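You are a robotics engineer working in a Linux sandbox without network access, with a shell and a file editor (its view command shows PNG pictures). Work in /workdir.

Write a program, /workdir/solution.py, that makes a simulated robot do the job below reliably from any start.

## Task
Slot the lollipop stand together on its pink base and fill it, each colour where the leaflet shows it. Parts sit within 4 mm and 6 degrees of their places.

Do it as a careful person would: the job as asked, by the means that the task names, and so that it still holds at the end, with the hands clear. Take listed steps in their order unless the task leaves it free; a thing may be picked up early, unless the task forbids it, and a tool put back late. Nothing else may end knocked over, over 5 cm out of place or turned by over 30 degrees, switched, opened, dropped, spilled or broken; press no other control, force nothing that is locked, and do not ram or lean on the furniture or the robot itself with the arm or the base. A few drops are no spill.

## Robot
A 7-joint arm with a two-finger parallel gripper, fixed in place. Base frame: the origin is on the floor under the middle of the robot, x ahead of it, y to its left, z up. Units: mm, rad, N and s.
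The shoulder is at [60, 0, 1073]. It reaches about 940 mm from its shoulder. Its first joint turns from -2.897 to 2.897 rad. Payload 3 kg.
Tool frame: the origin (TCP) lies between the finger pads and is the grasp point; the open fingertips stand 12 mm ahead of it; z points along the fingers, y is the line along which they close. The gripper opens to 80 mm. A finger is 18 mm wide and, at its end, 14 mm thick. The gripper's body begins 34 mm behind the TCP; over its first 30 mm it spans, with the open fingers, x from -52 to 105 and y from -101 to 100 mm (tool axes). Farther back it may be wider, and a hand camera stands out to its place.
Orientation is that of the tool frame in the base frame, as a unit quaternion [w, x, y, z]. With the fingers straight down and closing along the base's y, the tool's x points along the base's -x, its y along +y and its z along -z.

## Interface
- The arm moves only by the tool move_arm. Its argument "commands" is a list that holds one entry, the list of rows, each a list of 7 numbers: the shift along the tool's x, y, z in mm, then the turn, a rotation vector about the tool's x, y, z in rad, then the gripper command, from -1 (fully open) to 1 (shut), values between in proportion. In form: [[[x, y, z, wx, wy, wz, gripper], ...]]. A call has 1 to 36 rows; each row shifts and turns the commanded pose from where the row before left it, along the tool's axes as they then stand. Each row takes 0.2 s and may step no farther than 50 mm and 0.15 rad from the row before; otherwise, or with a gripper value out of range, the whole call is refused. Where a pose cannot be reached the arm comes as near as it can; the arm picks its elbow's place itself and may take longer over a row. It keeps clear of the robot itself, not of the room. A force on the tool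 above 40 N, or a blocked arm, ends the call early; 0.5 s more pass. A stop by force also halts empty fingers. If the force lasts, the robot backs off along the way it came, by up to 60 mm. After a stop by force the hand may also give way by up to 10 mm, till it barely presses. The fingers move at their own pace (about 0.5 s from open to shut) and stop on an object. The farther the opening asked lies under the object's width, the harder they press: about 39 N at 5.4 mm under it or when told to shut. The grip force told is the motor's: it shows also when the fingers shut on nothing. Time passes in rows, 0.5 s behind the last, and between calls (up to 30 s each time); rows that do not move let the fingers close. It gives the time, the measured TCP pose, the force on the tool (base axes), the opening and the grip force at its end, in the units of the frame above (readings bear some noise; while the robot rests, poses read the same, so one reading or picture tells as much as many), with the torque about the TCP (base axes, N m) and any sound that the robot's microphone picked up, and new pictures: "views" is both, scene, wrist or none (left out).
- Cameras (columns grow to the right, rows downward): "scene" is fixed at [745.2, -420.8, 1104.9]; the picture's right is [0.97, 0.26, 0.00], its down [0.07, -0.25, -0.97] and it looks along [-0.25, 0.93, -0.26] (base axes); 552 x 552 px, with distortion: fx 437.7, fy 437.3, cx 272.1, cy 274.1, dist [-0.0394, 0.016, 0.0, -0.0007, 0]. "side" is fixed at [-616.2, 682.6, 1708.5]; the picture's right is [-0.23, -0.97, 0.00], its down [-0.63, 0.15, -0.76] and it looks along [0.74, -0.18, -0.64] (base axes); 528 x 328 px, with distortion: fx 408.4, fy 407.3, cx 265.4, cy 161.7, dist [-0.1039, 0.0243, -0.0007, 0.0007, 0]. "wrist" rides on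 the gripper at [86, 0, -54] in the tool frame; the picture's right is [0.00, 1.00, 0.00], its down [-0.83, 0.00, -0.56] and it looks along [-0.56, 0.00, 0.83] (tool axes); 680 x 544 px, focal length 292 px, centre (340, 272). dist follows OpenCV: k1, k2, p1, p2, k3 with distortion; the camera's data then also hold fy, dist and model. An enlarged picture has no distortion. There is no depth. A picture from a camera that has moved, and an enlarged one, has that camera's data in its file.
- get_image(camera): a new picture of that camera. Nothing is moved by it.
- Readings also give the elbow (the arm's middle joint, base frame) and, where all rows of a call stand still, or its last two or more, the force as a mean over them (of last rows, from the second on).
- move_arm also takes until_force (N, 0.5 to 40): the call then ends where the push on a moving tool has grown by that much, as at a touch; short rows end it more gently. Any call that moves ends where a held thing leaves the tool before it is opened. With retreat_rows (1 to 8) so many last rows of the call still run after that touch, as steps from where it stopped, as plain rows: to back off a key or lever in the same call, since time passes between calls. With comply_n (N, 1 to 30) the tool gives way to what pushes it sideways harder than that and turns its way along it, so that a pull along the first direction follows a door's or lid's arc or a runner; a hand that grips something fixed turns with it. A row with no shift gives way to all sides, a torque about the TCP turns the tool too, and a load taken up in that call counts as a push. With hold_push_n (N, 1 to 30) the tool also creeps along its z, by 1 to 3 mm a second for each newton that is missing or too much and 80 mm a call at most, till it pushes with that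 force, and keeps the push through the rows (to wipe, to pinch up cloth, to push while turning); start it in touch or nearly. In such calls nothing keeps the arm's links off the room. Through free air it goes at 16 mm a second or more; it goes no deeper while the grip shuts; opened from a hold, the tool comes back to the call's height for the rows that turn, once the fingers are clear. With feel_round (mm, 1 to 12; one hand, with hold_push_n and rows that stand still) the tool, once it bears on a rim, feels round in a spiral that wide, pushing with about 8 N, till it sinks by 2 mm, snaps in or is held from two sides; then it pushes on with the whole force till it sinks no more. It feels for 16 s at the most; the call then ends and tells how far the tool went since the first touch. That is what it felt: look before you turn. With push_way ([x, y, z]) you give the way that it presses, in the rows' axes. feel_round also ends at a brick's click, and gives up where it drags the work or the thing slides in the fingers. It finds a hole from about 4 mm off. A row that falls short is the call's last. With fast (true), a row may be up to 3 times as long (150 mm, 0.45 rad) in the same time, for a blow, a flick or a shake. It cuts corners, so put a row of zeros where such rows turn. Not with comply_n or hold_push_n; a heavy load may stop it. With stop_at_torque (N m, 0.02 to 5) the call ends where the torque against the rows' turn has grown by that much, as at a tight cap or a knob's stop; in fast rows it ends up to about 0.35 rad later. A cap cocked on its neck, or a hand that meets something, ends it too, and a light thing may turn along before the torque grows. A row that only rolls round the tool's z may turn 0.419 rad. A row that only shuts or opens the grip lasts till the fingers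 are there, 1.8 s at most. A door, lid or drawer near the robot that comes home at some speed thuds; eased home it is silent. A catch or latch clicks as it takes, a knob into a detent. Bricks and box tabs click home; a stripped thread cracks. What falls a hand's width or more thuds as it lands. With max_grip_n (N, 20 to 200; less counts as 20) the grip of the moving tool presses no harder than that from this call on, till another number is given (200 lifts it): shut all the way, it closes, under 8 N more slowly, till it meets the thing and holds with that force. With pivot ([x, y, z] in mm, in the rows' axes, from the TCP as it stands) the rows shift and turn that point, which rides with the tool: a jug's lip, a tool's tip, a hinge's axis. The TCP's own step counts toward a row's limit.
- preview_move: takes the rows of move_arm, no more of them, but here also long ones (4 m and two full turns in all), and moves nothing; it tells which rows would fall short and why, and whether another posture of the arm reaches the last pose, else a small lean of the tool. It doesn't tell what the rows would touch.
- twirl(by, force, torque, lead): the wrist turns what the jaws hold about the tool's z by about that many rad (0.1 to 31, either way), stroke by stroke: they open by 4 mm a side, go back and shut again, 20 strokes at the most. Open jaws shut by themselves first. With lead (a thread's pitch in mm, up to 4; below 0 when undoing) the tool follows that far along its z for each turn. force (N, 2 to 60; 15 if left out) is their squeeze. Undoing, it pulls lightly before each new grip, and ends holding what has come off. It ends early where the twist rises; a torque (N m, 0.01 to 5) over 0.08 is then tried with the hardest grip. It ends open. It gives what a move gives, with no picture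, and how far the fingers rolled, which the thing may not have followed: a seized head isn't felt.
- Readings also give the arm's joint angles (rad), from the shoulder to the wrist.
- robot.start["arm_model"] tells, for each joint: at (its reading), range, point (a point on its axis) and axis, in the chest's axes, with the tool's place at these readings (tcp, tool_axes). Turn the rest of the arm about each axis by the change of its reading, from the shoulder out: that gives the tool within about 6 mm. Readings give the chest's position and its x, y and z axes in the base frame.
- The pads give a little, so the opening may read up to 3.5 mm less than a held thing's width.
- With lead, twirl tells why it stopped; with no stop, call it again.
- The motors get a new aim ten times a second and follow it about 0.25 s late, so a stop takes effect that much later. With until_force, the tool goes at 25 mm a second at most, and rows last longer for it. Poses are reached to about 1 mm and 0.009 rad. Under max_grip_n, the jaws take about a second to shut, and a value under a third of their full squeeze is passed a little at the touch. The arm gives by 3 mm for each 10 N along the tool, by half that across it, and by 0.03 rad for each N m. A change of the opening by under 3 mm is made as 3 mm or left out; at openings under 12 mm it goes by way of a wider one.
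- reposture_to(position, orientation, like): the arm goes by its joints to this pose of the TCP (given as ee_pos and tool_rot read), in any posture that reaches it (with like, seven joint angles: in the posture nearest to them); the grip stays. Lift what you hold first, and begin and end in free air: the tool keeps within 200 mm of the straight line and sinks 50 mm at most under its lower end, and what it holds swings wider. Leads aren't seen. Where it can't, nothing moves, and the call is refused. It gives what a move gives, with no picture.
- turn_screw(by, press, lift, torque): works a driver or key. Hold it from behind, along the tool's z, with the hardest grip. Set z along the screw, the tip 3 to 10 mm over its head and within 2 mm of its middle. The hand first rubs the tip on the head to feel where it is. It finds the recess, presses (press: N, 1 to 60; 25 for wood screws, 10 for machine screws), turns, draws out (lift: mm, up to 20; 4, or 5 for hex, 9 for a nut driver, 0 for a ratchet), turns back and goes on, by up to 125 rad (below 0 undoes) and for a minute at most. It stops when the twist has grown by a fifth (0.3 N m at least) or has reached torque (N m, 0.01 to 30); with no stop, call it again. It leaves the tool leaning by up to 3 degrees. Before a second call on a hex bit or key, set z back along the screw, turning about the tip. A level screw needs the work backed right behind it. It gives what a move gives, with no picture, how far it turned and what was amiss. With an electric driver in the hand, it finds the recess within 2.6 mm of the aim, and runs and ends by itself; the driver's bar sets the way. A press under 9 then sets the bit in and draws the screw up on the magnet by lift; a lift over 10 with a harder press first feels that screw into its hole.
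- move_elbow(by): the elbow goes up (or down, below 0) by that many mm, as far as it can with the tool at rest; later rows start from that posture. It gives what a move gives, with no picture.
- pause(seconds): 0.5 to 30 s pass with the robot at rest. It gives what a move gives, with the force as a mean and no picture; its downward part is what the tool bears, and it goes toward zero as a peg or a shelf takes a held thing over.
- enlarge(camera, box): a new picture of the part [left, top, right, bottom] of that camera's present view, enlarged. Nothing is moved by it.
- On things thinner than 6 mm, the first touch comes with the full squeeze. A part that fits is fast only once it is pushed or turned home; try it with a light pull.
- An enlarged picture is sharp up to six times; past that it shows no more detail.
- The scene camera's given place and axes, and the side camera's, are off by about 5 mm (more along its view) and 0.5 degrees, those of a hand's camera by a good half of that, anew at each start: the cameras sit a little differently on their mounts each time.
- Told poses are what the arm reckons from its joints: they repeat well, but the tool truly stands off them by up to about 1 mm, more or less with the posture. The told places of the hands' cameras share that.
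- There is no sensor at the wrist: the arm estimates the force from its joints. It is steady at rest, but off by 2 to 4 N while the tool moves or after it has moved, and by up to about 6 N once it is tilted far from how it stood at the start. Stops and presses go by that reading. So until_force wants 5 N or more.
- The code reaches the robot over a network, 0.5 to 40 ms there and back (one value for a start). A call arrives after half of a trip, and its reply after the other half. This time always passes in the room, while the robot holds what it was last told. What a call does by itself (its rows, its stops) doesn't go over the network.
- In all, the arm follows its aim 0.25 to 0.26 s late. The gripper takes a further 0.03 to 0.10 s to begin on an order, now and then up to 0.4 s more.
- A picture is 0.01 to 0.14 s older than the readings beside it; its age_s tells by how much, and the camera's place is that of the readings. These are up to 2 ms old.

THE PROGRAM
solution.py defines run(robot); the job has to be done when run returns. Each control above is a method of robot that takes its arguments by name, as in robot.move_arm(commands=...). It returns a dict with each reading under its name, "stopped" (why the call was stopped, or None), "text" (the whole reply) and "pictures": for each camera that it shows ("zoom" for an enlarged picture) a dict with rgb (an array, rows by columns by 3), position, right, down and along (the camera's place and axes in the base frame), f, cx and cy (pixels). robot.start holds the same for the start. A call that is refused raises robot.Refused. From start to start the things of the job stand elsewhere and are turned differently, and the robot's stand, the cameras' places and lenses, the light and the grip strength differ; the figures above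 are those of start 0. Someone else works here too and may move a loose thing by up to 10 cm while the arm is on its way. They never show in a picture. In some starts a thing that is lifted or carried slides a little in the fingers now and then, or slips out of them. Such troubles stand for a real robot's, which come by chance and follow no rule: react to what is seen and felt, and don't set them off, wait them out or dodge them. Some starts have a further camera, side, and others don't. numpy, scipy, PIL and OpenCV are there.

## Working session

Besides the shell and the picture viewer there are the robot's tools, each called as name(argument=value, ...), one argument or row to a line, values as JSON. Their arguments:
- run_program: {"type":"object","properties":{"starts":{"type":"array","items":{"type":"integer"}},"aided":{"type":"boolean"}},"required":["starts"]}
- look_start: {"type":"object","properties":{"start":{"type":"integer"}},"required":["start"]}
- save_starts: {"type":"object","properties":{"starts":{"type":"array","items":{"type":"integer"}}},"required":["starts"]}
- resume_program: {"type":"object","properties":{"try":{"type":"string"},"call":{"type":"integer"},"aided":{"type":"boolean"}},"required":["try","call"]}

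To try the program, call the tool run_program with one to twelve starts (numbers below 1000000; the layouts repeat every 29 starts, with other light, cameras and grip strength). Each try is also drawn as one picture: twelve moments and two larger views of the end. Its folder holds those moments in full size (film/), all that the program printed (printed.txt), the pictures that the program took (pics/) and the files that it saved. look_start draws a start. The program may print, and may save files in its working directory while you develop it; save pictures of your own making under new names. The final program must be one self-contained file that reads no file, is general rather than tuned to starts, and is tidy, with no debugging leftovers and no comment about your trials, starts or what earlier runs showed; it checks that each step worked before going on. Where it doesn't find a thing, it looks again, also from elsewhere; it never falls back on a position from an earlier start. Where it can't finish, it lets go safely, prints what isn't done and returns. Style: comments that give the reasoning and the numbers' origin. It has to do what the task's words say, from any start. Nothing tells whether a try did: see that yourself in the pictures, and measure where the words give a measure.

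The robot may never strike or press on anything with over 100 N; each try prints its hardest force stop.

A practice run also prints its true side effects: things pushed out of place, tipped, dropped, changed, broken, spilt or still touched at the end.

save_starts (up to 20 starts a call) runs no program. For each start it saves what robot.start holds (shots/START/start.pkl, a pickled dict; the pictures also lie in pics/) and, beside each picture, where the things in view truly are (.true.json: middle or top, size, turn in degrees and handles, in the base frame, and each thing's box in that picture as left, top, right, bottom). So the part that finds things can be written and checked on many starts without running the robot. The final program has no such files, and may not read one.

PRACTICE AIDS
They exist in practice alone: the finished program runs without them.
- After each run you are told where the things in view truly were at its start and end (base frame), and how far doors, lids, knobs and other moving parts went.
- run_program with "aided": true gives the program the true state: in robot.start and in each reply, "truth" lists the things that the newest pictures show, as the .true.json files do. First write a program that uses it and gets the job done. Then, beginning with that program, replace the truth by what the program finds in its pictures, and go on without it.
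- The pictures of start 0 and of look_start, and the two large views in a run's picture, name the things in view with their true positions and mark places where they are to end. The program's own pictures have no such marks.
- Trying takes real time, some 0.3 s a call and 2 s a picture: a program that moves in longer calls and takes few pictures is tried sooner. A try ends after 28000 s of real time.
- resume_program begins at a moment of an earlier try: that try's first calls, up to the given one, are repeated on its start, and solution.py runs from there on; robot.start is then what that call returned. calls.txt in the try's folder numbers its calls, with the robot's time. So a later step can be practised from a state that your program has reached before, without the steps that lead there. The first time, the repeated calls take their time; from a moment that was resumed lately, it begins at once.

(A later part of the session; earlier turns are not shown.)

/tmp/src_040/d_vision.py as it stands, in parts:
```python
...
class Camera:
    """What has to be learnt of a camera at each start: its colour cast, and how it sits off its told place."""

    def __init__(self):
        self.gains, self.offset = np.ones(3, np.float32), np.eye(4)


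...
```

```bash
cd /workdir && cat src/e_*.py
```

```text
# ---------------------------------------------------------------------------------------------------------------------
# Finding things whose places are not known
# ---------------------------------------------------------------------------------------------------------------------

def blobs(view, colour, closing=3):
    """Area, middle and box of each patch of a colour, the largest first."""
    mask = (likeness(view.rgb, colour) > 0.5).astype(np.uint8)
    mask = cv2.morphologyEx(mask, cv2.MORPH_CLOSE, cv2.getStructuringElement(cv2.MORPH_ELLIPSE, (closing, closing)))
    count, _, stats, middles = cv2.connectedComponentsWithStats(mask)
    return sorted(((stats[k, 4], middles[k], stats[k, :4]) for k in range(1, count)), key=lambda blob: -blob[0])


def base_rays(views):
    """Eye and direction towards the base, for each view that shows a large pink patch whole."""
    rays = []
    for view in views:
        for area, middle, (left, top, width, height) in blobs(view, "pink", 7)[:1]:
            if area > 2500 and min(left, top) > 0 and left + width < view.rgb.shape[1]:
                eye = view.pose[:3, 3]
                rays.append((eye, unit(view.at_height(middle, eye[2] - 100) - eye)))
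    return rays


def meeting_point(rays):
    across = [np.eye(3) - np.outer(direction, direction) for _, direction in rays]
    return np.linalg.solve(sum(across), sum(a @ eye for a, (eye, _) in zip(across, rays)))


class Plan:
    """The views' colours laid on a level plane. What lies in that plane is sharp, and all else smears."""
    CELL = 4.0

    def __init__(self, views, middle, half_size, height):
        ticks = np.arange(-half_size, half_size + 1, self.CELL)
        self.points = np.stack([*np.meshgrid(ticks + middle[0], ticks + middle[1]),
                                np.full((len(ticks),) * 2, float(height))], -1)
        self.layers = [(view.sample(view.project(self.points)), view.shows(self.points)) for view in views]

    def of(self, colour):
        return (sum(likeness(rgb, colour) * shown for rgb, shown in self.layers)
                / np.maximum(sum(shown for _, shown in self.layers), 1)).astype(np.float32)

    def table_outline(self):
        count, labels, stats, _ = cv2.connectedComponentsWithStats(
            cv2.morphologyEx((self.of("table") > 0.6).astype(np.uint8), cv2.MORPH_OPEN, np.ones((5, 5), np.uint8)))
        large = [k for k in range(1, count) if stats[k, 4] > 0.05 * stats[1:, 4].max()]
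        return cv2.convexHull(self.points[np.isin(labels, large)][:, :2].astype(np.float32))

    def matches(self, colours, footprint, surround, full_turn=False):
        """Level poses, the best first, at which the footprint has the colours and the rest of the surround is table."""
        evidence = sum(self.of(colour) for colour in colours) - self.of("table")
        radius = int(norm(surround, axis=1).max() / self.CELL) + 1
        angles = np.arange(0, 360 if full_turn else 180, 4) * DEG
        scores = []
        for angle in angles:
            inner, outer = (cv2.fillPoly(np.zeros((2 * radius + 1,) * 2, np.float32), [np.int32(
                16 * (np.dot(polygon, about(2, angle)[:2, :2].T) / self.CELL + radius))], 1.0, shift=4)
                for polygon in (footprint, surround))
            ring = outer * (1 - inner)
            scores.append(cv2.filter2D(evidence, -1, 0.6 * inner / inner.sum() - 0.4 * ring / ring.sum()))
        best, which = np.max(scores, 0), np.argmax(scores, 0)
        peaks = np.argwhere((best == cv2.dilate(best, np.ones((9, 9), np.uint8))) & (best > 0.33))
        return [shift(self.points[i, j]) @ turn(angles[which[i, j]] * Z)
                for i, j in sorted(peaks, key=lambda peak: -best[tuple(peak)])[:8]]


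class Scene:
    """All that is known to be on the table."""

    def __init__(self):
        self.table_height, self.table_outline, self.things = 0.0, None, []

    def missing(self):
        return [shape.name for shape, count in KIT.items() if len(self.all(shape)) < count]

    def gone(self, thing, pose, views):
        """Whether the views look on where the thing would be in this pose, and show another colour there."""
        points, screens = carry(pose, thing.shape.inside), boxes_of(self.things, [thing])
        shown = sum(view.shows(points, screens).mean() for view in views)
        return shown > 0.6 and colour_share(views, points[None], thing.shape.colour, screens)[0] < 0.15

    def all(self, shape):
        return [thing for thing in self.things if thing.shape is shape]

    def from_edge(self, point):
        """How far inside the table's outline a point lies."""
        return cv2.pointPolygonTest(self.table_outline, (float(point[0]), float(point[1])), True)

    def possible(self, thing, leeway=0):
        """Whether a thing can be there: over the table, not inside another, and, if a lollipop, not afloat."""
        bearers = self.all(HOLDER) if thing.shape in (SIDE, CARD) else []
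        centres = carry(thing.pose, thing.shape.balls[:, :3])
        gaps = room_round(centres[:, None], np.zeros(1), boxes_of(self.things, bearers))
        if self.from_edge(thing.pose[:3, 3]) < -30:
            return False
        if isinstance(thing.shape, Lollipop):
            lies = min(gaps[0], centres[0, 2] - self.table_height) < BALL_RADIUS + 9 + leeway
            return gaps[0] > 6 and (lies or (thing.pose[2, 2] > 0.3 and gaps.min() < 5 + leeway))
        return np.mean(gaps < 4) < 0.08

    def locate(self, thing, views, shifts, turns):
        """Fits a thing. Far views tell little of height, so it is taken to lie on the table if that fits as well."""
        screens = boxes_of(self.things, [thing])
        fit = fit_things([thing], views, shifts, turns, screens)
        flat = Thing(thing.shape, lying(Thing(thing.shape, fit.pose), self.table_height))
        if isinstance(thing.shape, Lollipop) and np.all(np.less(apart(flat.pose, fit.pose), (15, 0.5))):
            flat_fit = fit_things([flat], views, (3, 3, 0.5), (0.01, 0.01, 0.1), screens)
            return flat_fit if flat_fit.closeness > 0.85 * fit.closeness else fit
        return fit

    def add_best(self, shape, guesses, views, shifts, turns, count):
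        """Fits the shape from each guess, and adds the best fits until there are count things of this shape."""
        screens, scored = boxes_of(self.things), []
        for guess in guesses:
            if self.possible(Thing(shape, guess), leeway=15):
                fit = self.locate(Thing(shape, guess), views, shifts, turns)
                if shape is RAIL and lacks_holes(fit.pose, views, screens):  # then it has rolled over
                    fit = max((self.locate(Thing(RAIL, rolled(fit.pose, k)), views, 4, 0.05) for k in (1, 2, 3)),
                              key=lambda other: other.closeness - lacks_holes(other.pose, views, screens))
                filled = colour_share(views, carry(fit.pose, shape.inside)[None], shape.colour, screens)[0]
                scored += [(fit.support + filled, fit)] if fit.good else []
        for score, fit in sorted(scored, key=lambda entry: -entry[0]):
            if score > shape.least_score and len(self.all(shape)) < count and self.possible(Thing(shape, fit.pose)):
                again = self.locate(Thing(shape, fit.pose), views, shifts, turns)
                self.things.append(Thing(shape, max(fit, again, key=lambda fit: fit.support).pose))

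    def plan(self, views, height):
        low, high = self.table_outline.min(0)[0], self.table_outline.max(0)[0]
        return Plan(views, (low + high) / 2, (high - low).max() / 2, self.table_height + height)

    def find_slabs(self, shape, colours, views, count):
        """Things that stand flat on the table and are oblong from above."""
        if len(self.all(shape)) < count:
            length, width, height = 2 * shape.boxes[0][1]
            tops = self.plan(views, height).matches(colours, rectangle(length, width),
                                                    rectangle(length + 40, width + 40))
            self.add_best(shape, [top @ shift(-height * Z) for top in tops], views, (6, 6, 0.5),
                          (0.003, 0.003, 0.05), count)

    def find_fallen(self, shape, views, count):
        """A rail that has dropped may lie aslant on other things. Poses are drawn at random about each patch of its
        colour, and then ever closer about those that have the colour within them and not round them."""
        if len(self.all(shape)) >= count:
            return
        random, screens, half = np.random.default_rng(0), boxes_of(self.things), shape.boxes[0][1]
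        known = boxes_of(thing for thing in self.things if thing.shape.colour == shape.colour)
        inside = np.array([[x, y, 0] for x in np.linspace(-0.95, 0.95, 9) for y in (-0.5, 0.5)]) * half
        outside = np.vstack([inside * [1, 4, 1], np.outer([-1.15, -1.1, 1.1, 1.15], half * X)])
        rays = [(view, view.at_height(middle, self.table_height + np.arange(10, 130, 10)))
                for view in views for area, middle, _ in blobs(view, shape.colour) if area > 300]
        seeds = [ray for view, ray in rays if self.from_edge(ray[0]) > 0 and view.shows(ray[:1], known)[0]]
        if not seeds:
            return
        best, spread = np.pad(np.vstack(seeds), ((0, 0), (0, 2))), np.array([15, 15, 8, 3, 0.3])
        for size in (6000, 2000, 1000, 1000):
            drawn = random.choice(best, size) + spread * random.normal(size=(size, 5))
            poses = np.array([shift(place) for place in drawn[:, :3]])
            poses[:, :3, :3] = about(2, drawn[:, 3]) @ about(1, drawn[:, 4])
            within, beyond = (colour_share(views, carry_each(poses, points), shape.colour, screens)
                              for points in (inside, outside))
            order = np.argsort(beyond - within)
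            best, spread = drawn[order[:40]], 0.7 * np.minimum(spread, [15, 15, 8, 0.2, 0.2])
        guesses = [rolled(poses[index] @ shift(-half * Z), k / 3) for k, index in enumerate(order[:18])]
        self.add_best(shape, guesses, views, 5, 0.1, count)

    def find_leaflet(self, views):
        """Only the sheet's foot lies in the table's plane: it is a white band with the table before it."""
        if not self.all(LEAFLET):
            feet = self.plan(views, 0).matches(["white"], rectangle(420, 30, 15), rectangle(480, 50, -5), True)
            self.add_best(LEAFLET, feet[:3], views, (10, 10, 1), (0.015, 0.015, 0.04), 1)

    def find_racked(self, shape, views, count):
        """Panels in the holder: slides the shape along each groove, either way round, to where its colour is."""
        for holder in self.all(HOLDER) if len(self.all(shape)) < count else []:
            inside = shape.balls[shape.balls[:, 2] > 25, :3]
            high = shape.edges[(shape.edges[:, 2] > 45) & (shape.edges[:, 10] > 0.5)]
            outside = (high[:, :3] + 10 * high[:, 6:9]) * [1, 0, 1]
            guesses = []
            for groove in GROOVE_YS:
                poses = [holder.pose @ shift(x, groove, GROOVE_FLOOR) @ turn(angle * Z)
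                         for x in range(-70, 71, 4) for angle in ((0, np.pi) if shape is SIDE else (0,))]
                within, beyond = (colour_share(views, carry_each(poses, points), shape.colour, boxes_of(self.all(CARD)))
                                  for points in (inside, outside))
                best = np.argmax(within - 0.5 * beyond)
                if within[best] > 0.08:  # views from straight above show little of a panel's face
                    guesses.append(poses[best])
            self.add_best(shape, guesses, views, (3, 3, 1), (0.035, 0.035, 0.02), count)

    def find_lollipops(self, colour, views, count):
        """Follows the ray through each patch of the colour to the height at which the other views show it too."""
        shape, screens, balls = LOLLIPOPS[colour], boxes_of(self.things), []
        if len(self.all(shape)) >= count:
            return
        known = boxes_of(self.all(shape))
        rises = np.r_[BALL_RADIUS:190:3]
        for view in views:
            for area, middle, _ in blobs(view, colour, 5)[:12]:
                centres = view.at_height(middle, self.table_height + rises)
                sizes = np.pi * (view.focal * BALL_RADIUS / carry(inv(view.pose), centres)[:, 2]) ** 2
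                likely = (area > 0.3 * sizes) & (area < 5 * sizes) & view.shows(centres, screens)
                likely &= room_round(centres[:, None], np.zeros(1), screens) > 8
                likely &= view.shows(centres[:1], known)  # else the patch is that of a lollipop already found
                if likely.any() and self.from_edge(centres[likely][-1]) > -150:
                    share = colour_share(views, centres[:, None] + shape.inside, colour, screens) * likely
                    share -= rises / 1500  # of heights that fit alike, the lowest is the likeliest
                    if share.max() > 0.3:
                        balls.append((share.max(), centres[np.argmax(share)]))
        centres = []
        for _, centre in sorted(balls, key=lambda ball: -ball[0]):
            if all(norm(centre - other) > 15 for other in centres) and self.from_edge(centre) > -30:
                centres.append(centre)
        guesses = [shift(centre - 3 * way) @ swing(-Z, way)  # the wrapper's frill draws the patch towards the stick
                   for centre in centres[:6] for way in self.stick_ways(centre, views)]
        self.add_best(shape, guesses, views, 3, 0.1, count)

    def stick_ways(self, centre, views):
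        """The likeliest directions of a ball's stick: those of a white line that is brighter than its two flanks."""
        ways = np.array([np.cos(dip) * level(angle) - np.sin(dip) * Z for dip in np.arange(-57, 91, 6) * DEG
                         for angle in np.arange(0, 360, 3 / max(np.cos(dip), 0.05)) * DEG])
        ways = ways[centre[2] + STICK_END * ways[:, 2] > self.table_height - 12]
        points = centre + ways[:, None] * np.linspace(STICK_START + 4, STICK_END - 4, 10)[:, None]
        total, seen = np.zeros(len(ways)), np.zeros(len(ways))
        for view in views:
            pixels, shown = view.project(points), view.shows(points, boxes_of(self.things))
            flank = unit(pixels[:, -1:] - pixels[:, :1])[..., ::-1] * [1, -1] * (
                7 * view.focal / norm(centre - view.pose[:3, 3]))
            white = [view.sample(pixels + aside * flank).min(2) for aside in (-1, -0.25, 0, 0.25, 1)]
            ridge = np.max(white[1:4], 0) - np.maximum(white[0], white[4])
            total, seen = total + (np.clip(ridge, -0.02, 0.15) * shown).sum(1), seen + shown.sum(1)
        scores, chosen = total / (seen + 0.2 * seen.max() + 1), []
        for index in np.argsort(-scores)[:200]:
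            if scores[index] > 0.4 * scores.max() and all(ways[index] @ way < np.cos(20 * DEG) for way in chosen):
                chosen.append(ways[index])
        return chosen[:3]

    def find_missing(self, views):
        """Large things come first, since they hide smaller ones and bear prints that look like them."""
        self.find_leaflet(views)
        self.find_slabs(HOLDER, ["wood", "blue"], views, 1)
        self.find_slabs(BLOCK, ["wood"], views, 1)
        self.find_racked(CARD, views, 1)
        self.find_racked(SIDE, views, 2)
        self.find_slabs(RAIL, ["white"], views, 2)
        self.find_fallen(RAIL, views, 2)
        for colour in FLAVOURS:
            self.find_lollipops(colour, views, 2)


def colour_share(views, points, colour, screens):
    """For each set of points (sets, points, 3), the share of their sightings that have the colour."""
    total, seen = np.zeros(len(points)), np.zeros(len(points))
    for view in views:
        shown = view.shows(points, screens)
        total += (likeness(view.sample(view.project(points)), colour) * shown).sum(1)
        seen += shown.sum(1)
    return total / (seen + 0.5 * points.shape[1])  # a glimpse of a few points proves little


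def lacks_holes(pose, views, screens):
    """Whether a rail is seen to be plain where its holes would be. They are a quarter darker at the least."""
    holes, faces = (carry(pose, np.array([[[x + dx, dy, RAIL_HEIGHT] for dx in steps for dy in (-2, 0, 2)]
                                          for x in HOLE_XS])) for steps in ((-4, -2, 0, 2, 4), (-14, -11, 11, 14)))
    shades = [0]
    for view in views:
        if unit(carry(inv(pose), view.pose[:3, 3]))[2] > 0.25:
            hole, face = (view.sample(view.project(points)).mean(2).min(1) for points in (holes, faces))
            shades.extend((hole / (face + 1e-3))[view.shows(holes, screens).all(1)])
    return np.median(shades) > 0.9


def read_leaflet(leaflet, views):
    """The colours of the back and the front row, from the left, or None if the views do not show them clearly.

    The leaflet's last panel shows the stand from above, card at the top, with the balls at these places on the page.
    """
    spots = np.array([[[x + dx, 0, z + dz] for dx in (-2, 0, 2) for dz in (-2, 0, 2)]
                      for z in (67, 48) for x in (130, 151.5, 173)])
    grids = [carry(leaflet.pose @ SHEET, spots + [dx, 0, dz]) for dx in range(-6, 7, 3) for dz in range(-6, 7, 3)]
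    shares = max((np.array([colour_share(views, grid, colour, []) for colour in FLAVOURS]) for grid in grids),
                 key=lambda shares: shares.max(0).sum())
    colours, (_, second, first) = [FLAVOURS[k] for k in shares.argmax(0)], np.sort(shares, 0)
    if np.all(first > 2 * second + 0.1) and sorted(colours) == sorted(2 * FLAVOURS):
        return colours[:3], colours[3:]
    return None
```

```bash
cd /workdir && cat src/g_*.py
```

```text
# ---------------------------------------------------------------------------------------------------------------------
# Planning grips and routes
# ---------------------------------------------------------------------------------------------------------------------

IMPOSSIBLE = 1000.0
STAND_OFF = 60.0  # the hand comes in and leaves along its fingers by this much
BALL_WIDTH, BALL_AHEAD = 26.0, 4.5  # a ball sinks into the pads' grooves; held this far out, the tips clear the table
ARM_FOOT, MAST = box(-130, 150, -100, 100, 0, 1000), box(-175, -160, 165, 180, 0, 1600)  # as the room cameras show them


def crowding(room, least, ample):
    """A cost that grows as the room shrinks from ample to least."""
    return np.where(room < least, IMPOSSIBLE, 3 * np.clip((ample - room) / (ample - least), 0, 1) ** 2)


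def raised(pose, height):
    return shift(height * Z) @ pose


def backed(tool, distance=STAND_OFF):
    return tool @ shift(-distance * Z)


def spread_over(poses, balls):
    """Centres (poses, balls, 3) and radii of balls that ride with each of the poses."""
    return carry_each(poses, balls[:, :3]), balls[:, 3]


def tools_round(point, azimuth, tilts):
    """Tool poses at a point, from all sides, with the fingers closing along a level line."""
    return [shift(point) @ turn((azimuth + aside * DEG) * Z) @ turn(tilt * DEG * Y) @ DOWN
            for aside in range(0, 360, 15) for tilt in tilts]


def keeps_off(tool, thing):
    """Whether the hand's body is clear of the thing that its fingers hold."""
    return room_round(*spread_over([tool], HAND_BALLS), thing.boxes)[0] > 4


def grips_to_fit(thing):
    """Cost, tool pose and width of each grip in which the hand camera sees what has to be slotted in."""
    if isinstance(thing.shape, Lollipop):
        # By the ball, the stick slanting towards the camera: its tip is then seen, and the hand keeps off the card.
        stick = -thing.pose[:3, 2]
        for tool in tools_round(thing.pose[:3, 3], heading(stick), range(-54, 55, 9)):
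            x, y, z = stick @ tool[:3, :3]
            slant = np.arctan2(x, z) / DEG
            if abs(y) < 0.55 and 30 < slant < 58:
                yield ((slant - 45) / 14) ** 2 + (y / 0.45) ** 2, backed(tool, BALL_AHEAD), BALL_WIDTH
        return
    if thing.shape is SIDE:  # by the two edges of its post, so that the camera faces the panel
        spots = [(cost, shift(POST_X, 0, SIDE_HEIGHT - depth) @ turn(s * np.pi / 2 * Z))
                 for s in (1, -1) for cost, depth in ((0, 26), (0.5, 17))]
        width, leans = POST_WIDTH, (0, 12, 24, 36, -12, -24)
    else:  # from above and off the middle, so that the camera looks down past the near end
        width, heights, offsets = ((RAIL_WIDTH, (15, 18), (28, 5, 50)) if thing.shape is RAIL
                                   else (CARD_THICKNESS, (CARD_HEIGHT - 26, CARD_HEIGHT - 14), (40, 60)))
        spots = [(abs(x - offsets[0]) / 30 + 0.5 * (z > heights[0]), turn(angle * Z) @ shift(-x, 0, z))
                 for x in offsets for z in heights for angle in (0, np.pi)]
        leans = (0, 12, 24, -12, -24)
    for (cost, spot), lean in itertools.product(spots, leans):
        tool = thing.pose @ spot @ DOWN @ turn(-lean * DEG * Y)
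        if keeps_off(tool, thing):
            yield cost + (lean / 30) ** 2, tool, width


def grips_to_shift(thing):
    """As above, for merely laying a thing elsewhere. Any grip on a rail will do, and any that keeps off a lollipop's
    frill. Panels have none, since they cannot stand on the table."""
    if thing.shape is RAIL:
        upright = rolled(thing.pose, -quarters_over(thing))
        width, height = (RAIL_HEIGHT, 20) if quarters_over(thing) % 2 else (RAIL_WIDTH, 16)
        for x, angle, lean in itertools.product(range(-96, 97, 24), (0, np.pi), range(-48, 49, 12)):
            tool = upright @ shift(x, 0, height) @ turn(angle * Z) @ DOWN @ turn(lean * DEG * Y)
            if keeps_off(tool, thing):
                yield abs(x) / 50 + (lean / 30) ** 2, tool, width
    if not isinstance(thing.shape, Lollipop):
        return
    stick, fingers = -thing.pose[:3, 2], finger_boxes(BALL_WIDTH) + finger_boxes(BALL_WIDTH + 14)
    frill = np.array([[*FRILL_RADIUS * level(angle)[:2], -STICK_START, 0] for angle in np.arange(0, 360, 30) * DEG]
                     + [[0, 0, -down, STICK_RADIUS] for down in range(24, 50, 3)])
    for tool in tools_round(thing.pose[:3, 3], heading(stick), range(-48, 49, 12)):
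        sideways, steepness = abs(stick @ tool[:3, 1]), -tool[2, 2]
        if sideways < 0.05:
            yield 4 + 6 * (1 - steepness), shift((STICK_START + 12) * stick) @ backed(tool, 6), 2 * STICK_RADIUS
        away = -unit(stick - (stick @ tool[:3, 1]) * tool[:3, 1])
        for aside in (0, 2, 4):  # a slanting grip holds the ball nearer to the pads' edge, and past 45 degrees poorly
            grip = shift(aside * away) @ backed(tool, BALL_AHEAD)
            if room_round(*spread_over([inv(grip) @ thing.pose], frill), fingers)[0] > 0 and keeps_off(grip, thing):
                yield 2 * sideways + 4 * (sideways > 0.75) + 3 * (1 - steepness) + aside / 2, grip, BALL_WIDTH
                break


def tools_to_push(thing, way):
    """Cost and pose of the shut fingers behind a lollipop's ball: down by the table, or just over the frill."""
    frame = shift(thing.pose[:3, 3]) @ turn(heading(way) * Z)
    stances = [(roll, pitch, -7) for roll in (0, -20, 20) for pitch in (0, -20, 20)] + [(0, 0, 5.5), (0, 20, 5.5)]
    for (roll, pitch, height), quarter, aside in itertools.product(stances, range(4), (0, -3, 3)):
        attitude = turn(DEG * (roll * X + pitch * Y)) @ turn(quarter * np.pi / 2 * Z) @ DOWN
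        ahead, _, below = np.abs(attitude[:3, :2]) @ [9, 14]  # how far the tips' corners stand out from their middle
        tool = frame @ shift(-BALL_RADIUS - 5 - ahead, aside, height + below) @ backed(attitude, 12)
        if room_round(*spread_over([tool, backed(tool, 20)], hand_balls(0)), thing.boxes).min() > 0.5:
            yield (abs(roll) + abs(pitch)) / 30 + abs(aside) / 6 + 0.3 * (quarter % 2) + 0.5 * (height > 0), tool


def alike_poses(shape, pose):
    """The poses in which a shape fills the same room."""
    count = 24 if isinstance(shape, Lollipop) else 1 if shape is SIDE else 2
    return [pose @ turn(2 * np.pi * k / count * Z) for k in range(count)]


def nearest_alike(shape, pose, near):
    if isinstance(shape, Lollipop):
        return shift(pose[:3, 3]) @ swing(near[:3, 2], pose[:3, 2]) @ shift(-near[:3, 3]) @ near
    return min(alike_poses(shape, pose), key=lambda alike: apart(alike, near)[1])


class Reach(typing.NamedTuple):
    """How the hand takes or leaves a thing."""
    cost: float = IMPOSSIBLE
    tool: np.ndarray = None
    width: float = 0.0  # of the thing between the pads
    gap: float = 0.0  # of the open fingers
    rise: float = 0.0  # that lifts the thing clear of all else
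    empty: np.ndarray = None  # posture from which the empty hand moves in
    laden: np.ndarray = None  # posture with the thing lifted


def cheapest(reaches):
    return sorted(reaches, key=lambda reach: reach.cost)


class Planner:
    """Plans over the scene's table, among the given things."""

    def __init__(self, kinematics, scene, things):
        self.kinematics, self.scene, self.things = kinematics, scene, things
        self.boxes, self.floor = [ARM_FOOT, MAST] + boxes_of(things), scene.table_height

    def room(self, centres, radii):
        return np.minimum(room_round(centres, radii, self.boxes), (centres[..., 2] - radii).min(1) - self.floor)

    def rise_for(self, shape, pose):
        rises = np.arange(40, 141, 10)
        rooms = self.room(*spread_over([raised(pose, rise) for rise in rises], shape.balls))
        return rises[np.argmax(rooms >= min(20, rooms.max()))] + shape.sag

    def for_hand(self, tool, width, rise, cost=0.0):
        """Weighs a pose of the hand alone. Its tips may come close to the table, whose height is known well."""
        way = [backed(tool, distance) for distance in (0, 12, 25, 40, STAND_OFF)]
        way += [raised(tool, height) for height in np.linspace(0, rise, 5)[1:]]
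        cost += crowding(self.room(*spread_over(way, HAND_BALLS)).min(), 4, 16)
        reaches = [Reach()]
        for gap, risk in ((round(width + 14), 0), (round(width + 7), 1)) if cost < IMPOSSIBLE else ():
            fingers = room_round(*spread_over(way, hand_balls(gap)[len(HAND_BALLS):]), self.boxes).min()
            tips = min(pose[2, 3] - np.abs(pose[2, :3]) @ half for pose, half, _ in moved(tool, finger_boxes(gap)))
            risk += crowding(fingers, 0.5, 7) + crowding(tips - self.floor, -1, 1.5)
            reaches.append(Reach(cost + risk, tool, width, gap, rise))
            if risk < 1:
                break
        return cheapest(reaches)[0]

    def for_arm(self, reach, near=None):
        """Adds the best posture of the arm, if need be one near a given posture, and its cost."""
        postures = self.kinematics.postures(reach.tool) if reach.cost < IMPOSSIBLE else []
        if len(postures):
            balls = self.kinematics.arm_balls(postures)[1:]
            costs = self.kinematics.strain(postures) + crowding(self.room(*balls), 8, 45)
            costs += crowding(room_round(*balls, [MAST], within=110), 60, 110)  # the elbow nears it as the hand rises
            if near is not None:  # swinging the wrist over makes for a long carry
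                costs += 0.3 * np.abs(postures[:, 4] - near[4])
            for index in np.argsort(costs)[:12:4]:
                empty, laden = (self.kinematics.follow(postures[index], end)
                                for end in (backed(reach.tool), raised(reach.tool, reach.rise)))
                if costs[index] < IMPOSSIBLE and empty is not None and laden is not None:
                    return reach._replace(cost=reach.cost + costs[index], empty=empty, laden=laden)
        return Reach()

    def delivery(self, shape, hold, width, goals, posture, bound=IMPOSSIBLE):
        """The best way to leave a thing at one of alike goals, given its pose in the tool frame."""
        best, rise = Reach(), self.rise_for(shape, goals[0])
        for reach in cheapest(self.for_hand(goal @ inv(hold), width, rise) for goal in goals):
            if reach.cost < min(best.cost, bound):
                best = cheapest([best, self.for_arm(reach, posture)])[0]
        return best

    def picks(self, thing, grips):
        """The grips for which the hand has room. A thing that lies under another is taken only if need be."""
        lifted = spread_over([raised(thing.pose, height) for height in (3, 6, 10, 15)], thing.shape.balls)
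        covered = room_round(*lifted, boxes_of(t for t in self.things if isinstance(t.shape, Part))).min() < -1.5
        rise = self.rise_for(thing.shape, thing.pose)
        return cheapest(self.for_hand(tool, width, rise, cost + 3 * covered) for cost, tool, width in grips)

    def transfer(self, thing, picks, goals, bound=IMPOSSIBLE):
        """The best of the picks for bringing the thing to a goal, with the cost of the whole."""
        best = Reach()
        for pick in picks:
            pick = self.for_arm(pick) if pick.cost < bound else pick
            if pick.cost < bound:
                hold = inv(pick.tool) @ thing.pose
                drop = self.delivery(thing.shape, hold, pick.width, goals, pick.laden, bound - pick.cost)
                total = pick.cost + drop.cost
                if total < bound:
                    best, bound = pick._replace(cost=total), total - 0.3  # a smaller gain is not worth the search
        return best

    def ease_of(self, shape, goal):
        """The cost of leaving a lollipop at a goal, from the best of some usual grips."""
        holds = {aside: inv(backed(DOWN @ turn(aside * DEG * X) @ turn(-42 * DEG * Y), BALL_AHEAD))
                 for aside in (0, -22, 22)}
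        return min(abs(aside) / 22 + self.delivery(shape, hold, BALL_WIDTH, alike_poses(shape, goal), None).cost
                   for aside, hold in holds.items())

    def fitting(self, thing, goal):
        return self.transfer(thing, self.picks(thing, grips_to_fit(thing)), alike_poses(thing.shape, goal))

    def free_spots(self, thing):
        """Cost and pose of unlike ways for the thing to lie on the table in easy reach, roomy and near ones first."""
        flat = shift(*-thing.pose[:2, 3], 0) @ (on_end if quarters_over(thing) else lying)(thing, self.floor)
        foot = self.kinematics.shoulder * [1, 1, 0]
        spots = [shift(foot + radius * level(azimuth * DEG)) @ turn(yaw * DEG * Z) @ flat
                 for radius in range(380, 760, 45) for azimuth in range(-150, 150, 5) for yaw in range(0, 360, 45)]
        spots = np.array([spot for spot in spots if self.scene.from_edge(spot[:3, 3]) > 55
                          and min(map(self.scene.from_edge, carry(spot, thing.shape.feet))) > 45])
        rooms = room_round(*spread_over(spots, thing.shape.balls), self.boxes)
        costs = crowding(rooms, 15, 55) + norm(spots[:, :3, 3] - thing.pose[:3, 3], axis=1) / 300
        while costs.min() < IMPOSSIBLE:
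            best = np.argmin(costs)
            yield costs[best], spots[best]
            unlike = np.abs(spots - spots[best])
            costs[(unlike[:, :3, :3].max((1, 2)) < 0.1) & (unlike[:, :3, 3].max(1) < 80)] = IMPOSSIBLE

    def strokes(self, thing):
        """Cost and vector of each straight slide that leaves a lollipop's ball with more room for a finger."""
        lengths = np.arange(0, 160, 5)
        for way in map(level, np.arange(0, 360, 5) * DEG):
            centres, radii = spread_over([shift(length * way) @ thing.pose for length in lengths], thing.shape.balls)
            rooms = room_round(centres, radii, self.boxes)
            inside = np.array([self.scene.from_edge(ball) for ball in centres[:, 0]])
            passable = np.logical_and.accumulate((rooms > min(rooms[0], 0) - 1) & (inside >= min(inside[0], 50)))
            gained = np.where(passable, np.minimum(room_round(centres[:, :1], radii[:1], self.boxes), 28), -99)
            if gained.max() > gained[0] + 6:
                length = lengths[np.argmax(gained)]
                yield length / 50 + (28 - gained.max()) / 4, (length + 5) * way

    def pushing(self, thing):
        """The reach and the stroke by which the shut fingers best slide a lollipop out into the open."""
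        best = Reach(), None
        for effort, stroke in sorted(self.strokes(thing), key=lambda entry: entry[0]):
            for cost, tool in tools_to_push(thing, stroke) if effort + 1 < best[0].cost else ():
                if self.room(*spread_over([tool, shift(stroke) @ tool], hand_balls(0))).min() < 1:
                    continue
                way = [shift(share * stroke) @ backed(tool, distance)
                       for share in np.linspace(0, 1, 12) for distance in (0, 25, STAND_OFF)]
                cost += effort + crowding(room_round(*spread_over(way, hand_balls(0)), self.boxes).min(), 1, 8)
                if cost + 1 < best[0].cost and self.for_arm(Reach(0, shift(stroke) @ tool)).cost < AWKWARD:
                    best = min(best, (self.for_arm(Reach(cost, tool)), stroke), key=lambda push: push[0].cost)
        return best

    def shifting(self, thing, picks, goal, later):
        """The pick and the spot for laying a thing where the later planner can best take it for its goal."""
        least, best = IMPOSSIBLE, (Reach(), None)
        for cost, spot in itertools.islice(later.free_spots(thing), 60):
            if picks[0].cost + cost + 2.5 > least:  # leaving it and taking it again cost that much at best
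                break
            cost += min(later.fitting(Thing(thing.shape, spot), goal).cost, 8)  # at worst it is shifted once more
            pick = self.transfer(thing, picks, alike_poses(RAIL, spot) if thing.shape is RAIL else [spot], least - cost)
            if pick.cost + cost < least:
                least, best = pick.cost + cost, (pick, spot)
        return best

    def rooms_in(self, postures, balls):
        """The room round arm, hand and load in each of the postures."""
        tools, centres, radii = self.kinematics.arm_balls(postures)
        return np.minimum(self.room(*spread_over(tools, balls)), self.room(centres, radii))

    def rooms_along(self, postures, balls):
        """The same at every 10 mm or so of moves from each posture to the next."""
        ends = spread_over(self.kinematics.forward(postures)[0], balls)[0]
        counts = 2 + norm(np.diff(ends, axis=0), axis=2).max(1) // 10
        moves = [np.linspace(a, b, int(count)) for a, b, count in zip(postures, postures[1:], counts)]
        return self.rooms_in(np.vstack(moves), balls)

    def skyline(self, postures, points, balls):
        """The least heights at which to pass over a row of points in about these postures, rising only once."""
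        levels = np.arange(points[:, 2].min(), points[:, 2].max() + 200, 20)
        bent = self.kinematics.bend_to(np.repeat(postures, len(levels), 0),
                                       np.array([[x, y, z] for x, y, _ in points for z in levels]))
        blocked = self.rooms_in(bent, balls).reshape(len(points), -1) < 22
        needs = np.r_[points[0, 2], np.where(blocked, levels + 20, levels[0]).max(1), points[-1, 2]]
        return np.minimum(np.maximum.accumulate(needs)[2:], np.maximum.accumulate(needs[::-1])[:1:-1])

    def route(self, start, goal, balls, laden):
        """Legs, each of postures, from start to goal: straight up, round the shoulder as low as is clear, and down."""
        bend_to, shoulder = self.kinematics.bend_to, self.kinematics.shoulder
        ends = self.kinematics.forward([start, goal])[0][:, :3, 3]
        count = 2 + int(max(np.abs(goal - start).max() / 0.4, laden * norm(ends[1] - ends[0]) / 40))
        radii, azimuths, even = (np.linspace(*pair, count) for pair in (
            norm((ends - shoulder)[:, :2], axis=1), heading((ends - shoulder).T), ends[:, 2]))
        track = shoulder[:2] + np.c_[radii * np.cos(azimuths), radii * np.sin(azimuths)]
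        profiles = [even] + [np.full(count, even.max() + rise) for rise in (0, 30, 60, 90, 130, 180, 240)]
        if laden:  # a load is high only where it has to be, so that it would not fall far
            lowest = self.skyline(np.linspace(start, goal, count), np.c_[track, even], balls)
            profiles[:0] = [lowest, lowest + 20, lowest + 40]
        cramped = [max(0, 25 - self.rooms_along([end, end], balls)[0]) for end in (start, goal)]
        best_room, best = 6, None
        for heights in profiles:
            points = np.c_[track, heights]
            up, down = ([posture, *bend_to(np.tile(posture, (4, 1)), np.linspace(end, point, 5)[1:])]
                        for posture, end, point in zip((start, goal), ends, points[[0, -1]]))
            across = bend_to(np.linspace(up[-1], down[-1], count), points)
            room = min(self.rooms_along(leg, balls).min() + excused
                       for leg, excused in zip((up, down, across), (*cramped, 0)))
            if room > best_room:
                best_room, best = room, [up, *(across[k:k + 3] for k in range(0, count - 1, 2)), down[::-1]]
            if room > 18:
                break
        if best is None:
            raise NoWay("there is no clear way")
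        return [leg[1:] for leg in best if norm(leg[-1] - leg[0]) > 0.002]
```

```bash
cd /workdir && sed -i 's/What has to be learnt of a camera at each start:/What has to be learnt of a camera before use:/' src/d_vision.py && python3 dev/lint.py && ./mk.sh final && cp solution.py dev/final_v2.py && md5sum solution.py && tail -20 solution.py
```

```text
unused {'rim'}
unknown attr set()
long [] lines 2065
e10d687220a59b7233de1c6d45fe8e2e  solution.py
            if self.held:
                lowest = carry(self.held.pose, self.held.shape.balls[:, :3])[:, 2].min()
                self.move(raised(self.arm.aim, self.scene.table_height - lowest), step=5, until_force=TOUCH)
                self.release(self.pick.gap)


def run(robot):
    job = Job(robot)
    try:
        job.do()
    except (Stuck, robot.Refused) as trouble:
        job.let_go()
        print(f"Not finished: {trouble}.")
    for place in job.stand.places if job.stand else ():
        if not place.thing:
            print(f"The {place.name} is not in place.")
        elif place in job.unseen:
            print(f"The {place.name} could not be checked.")
        elif job.stand.leans(place):
            print(f"The {place.name} may lean too far.")
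```

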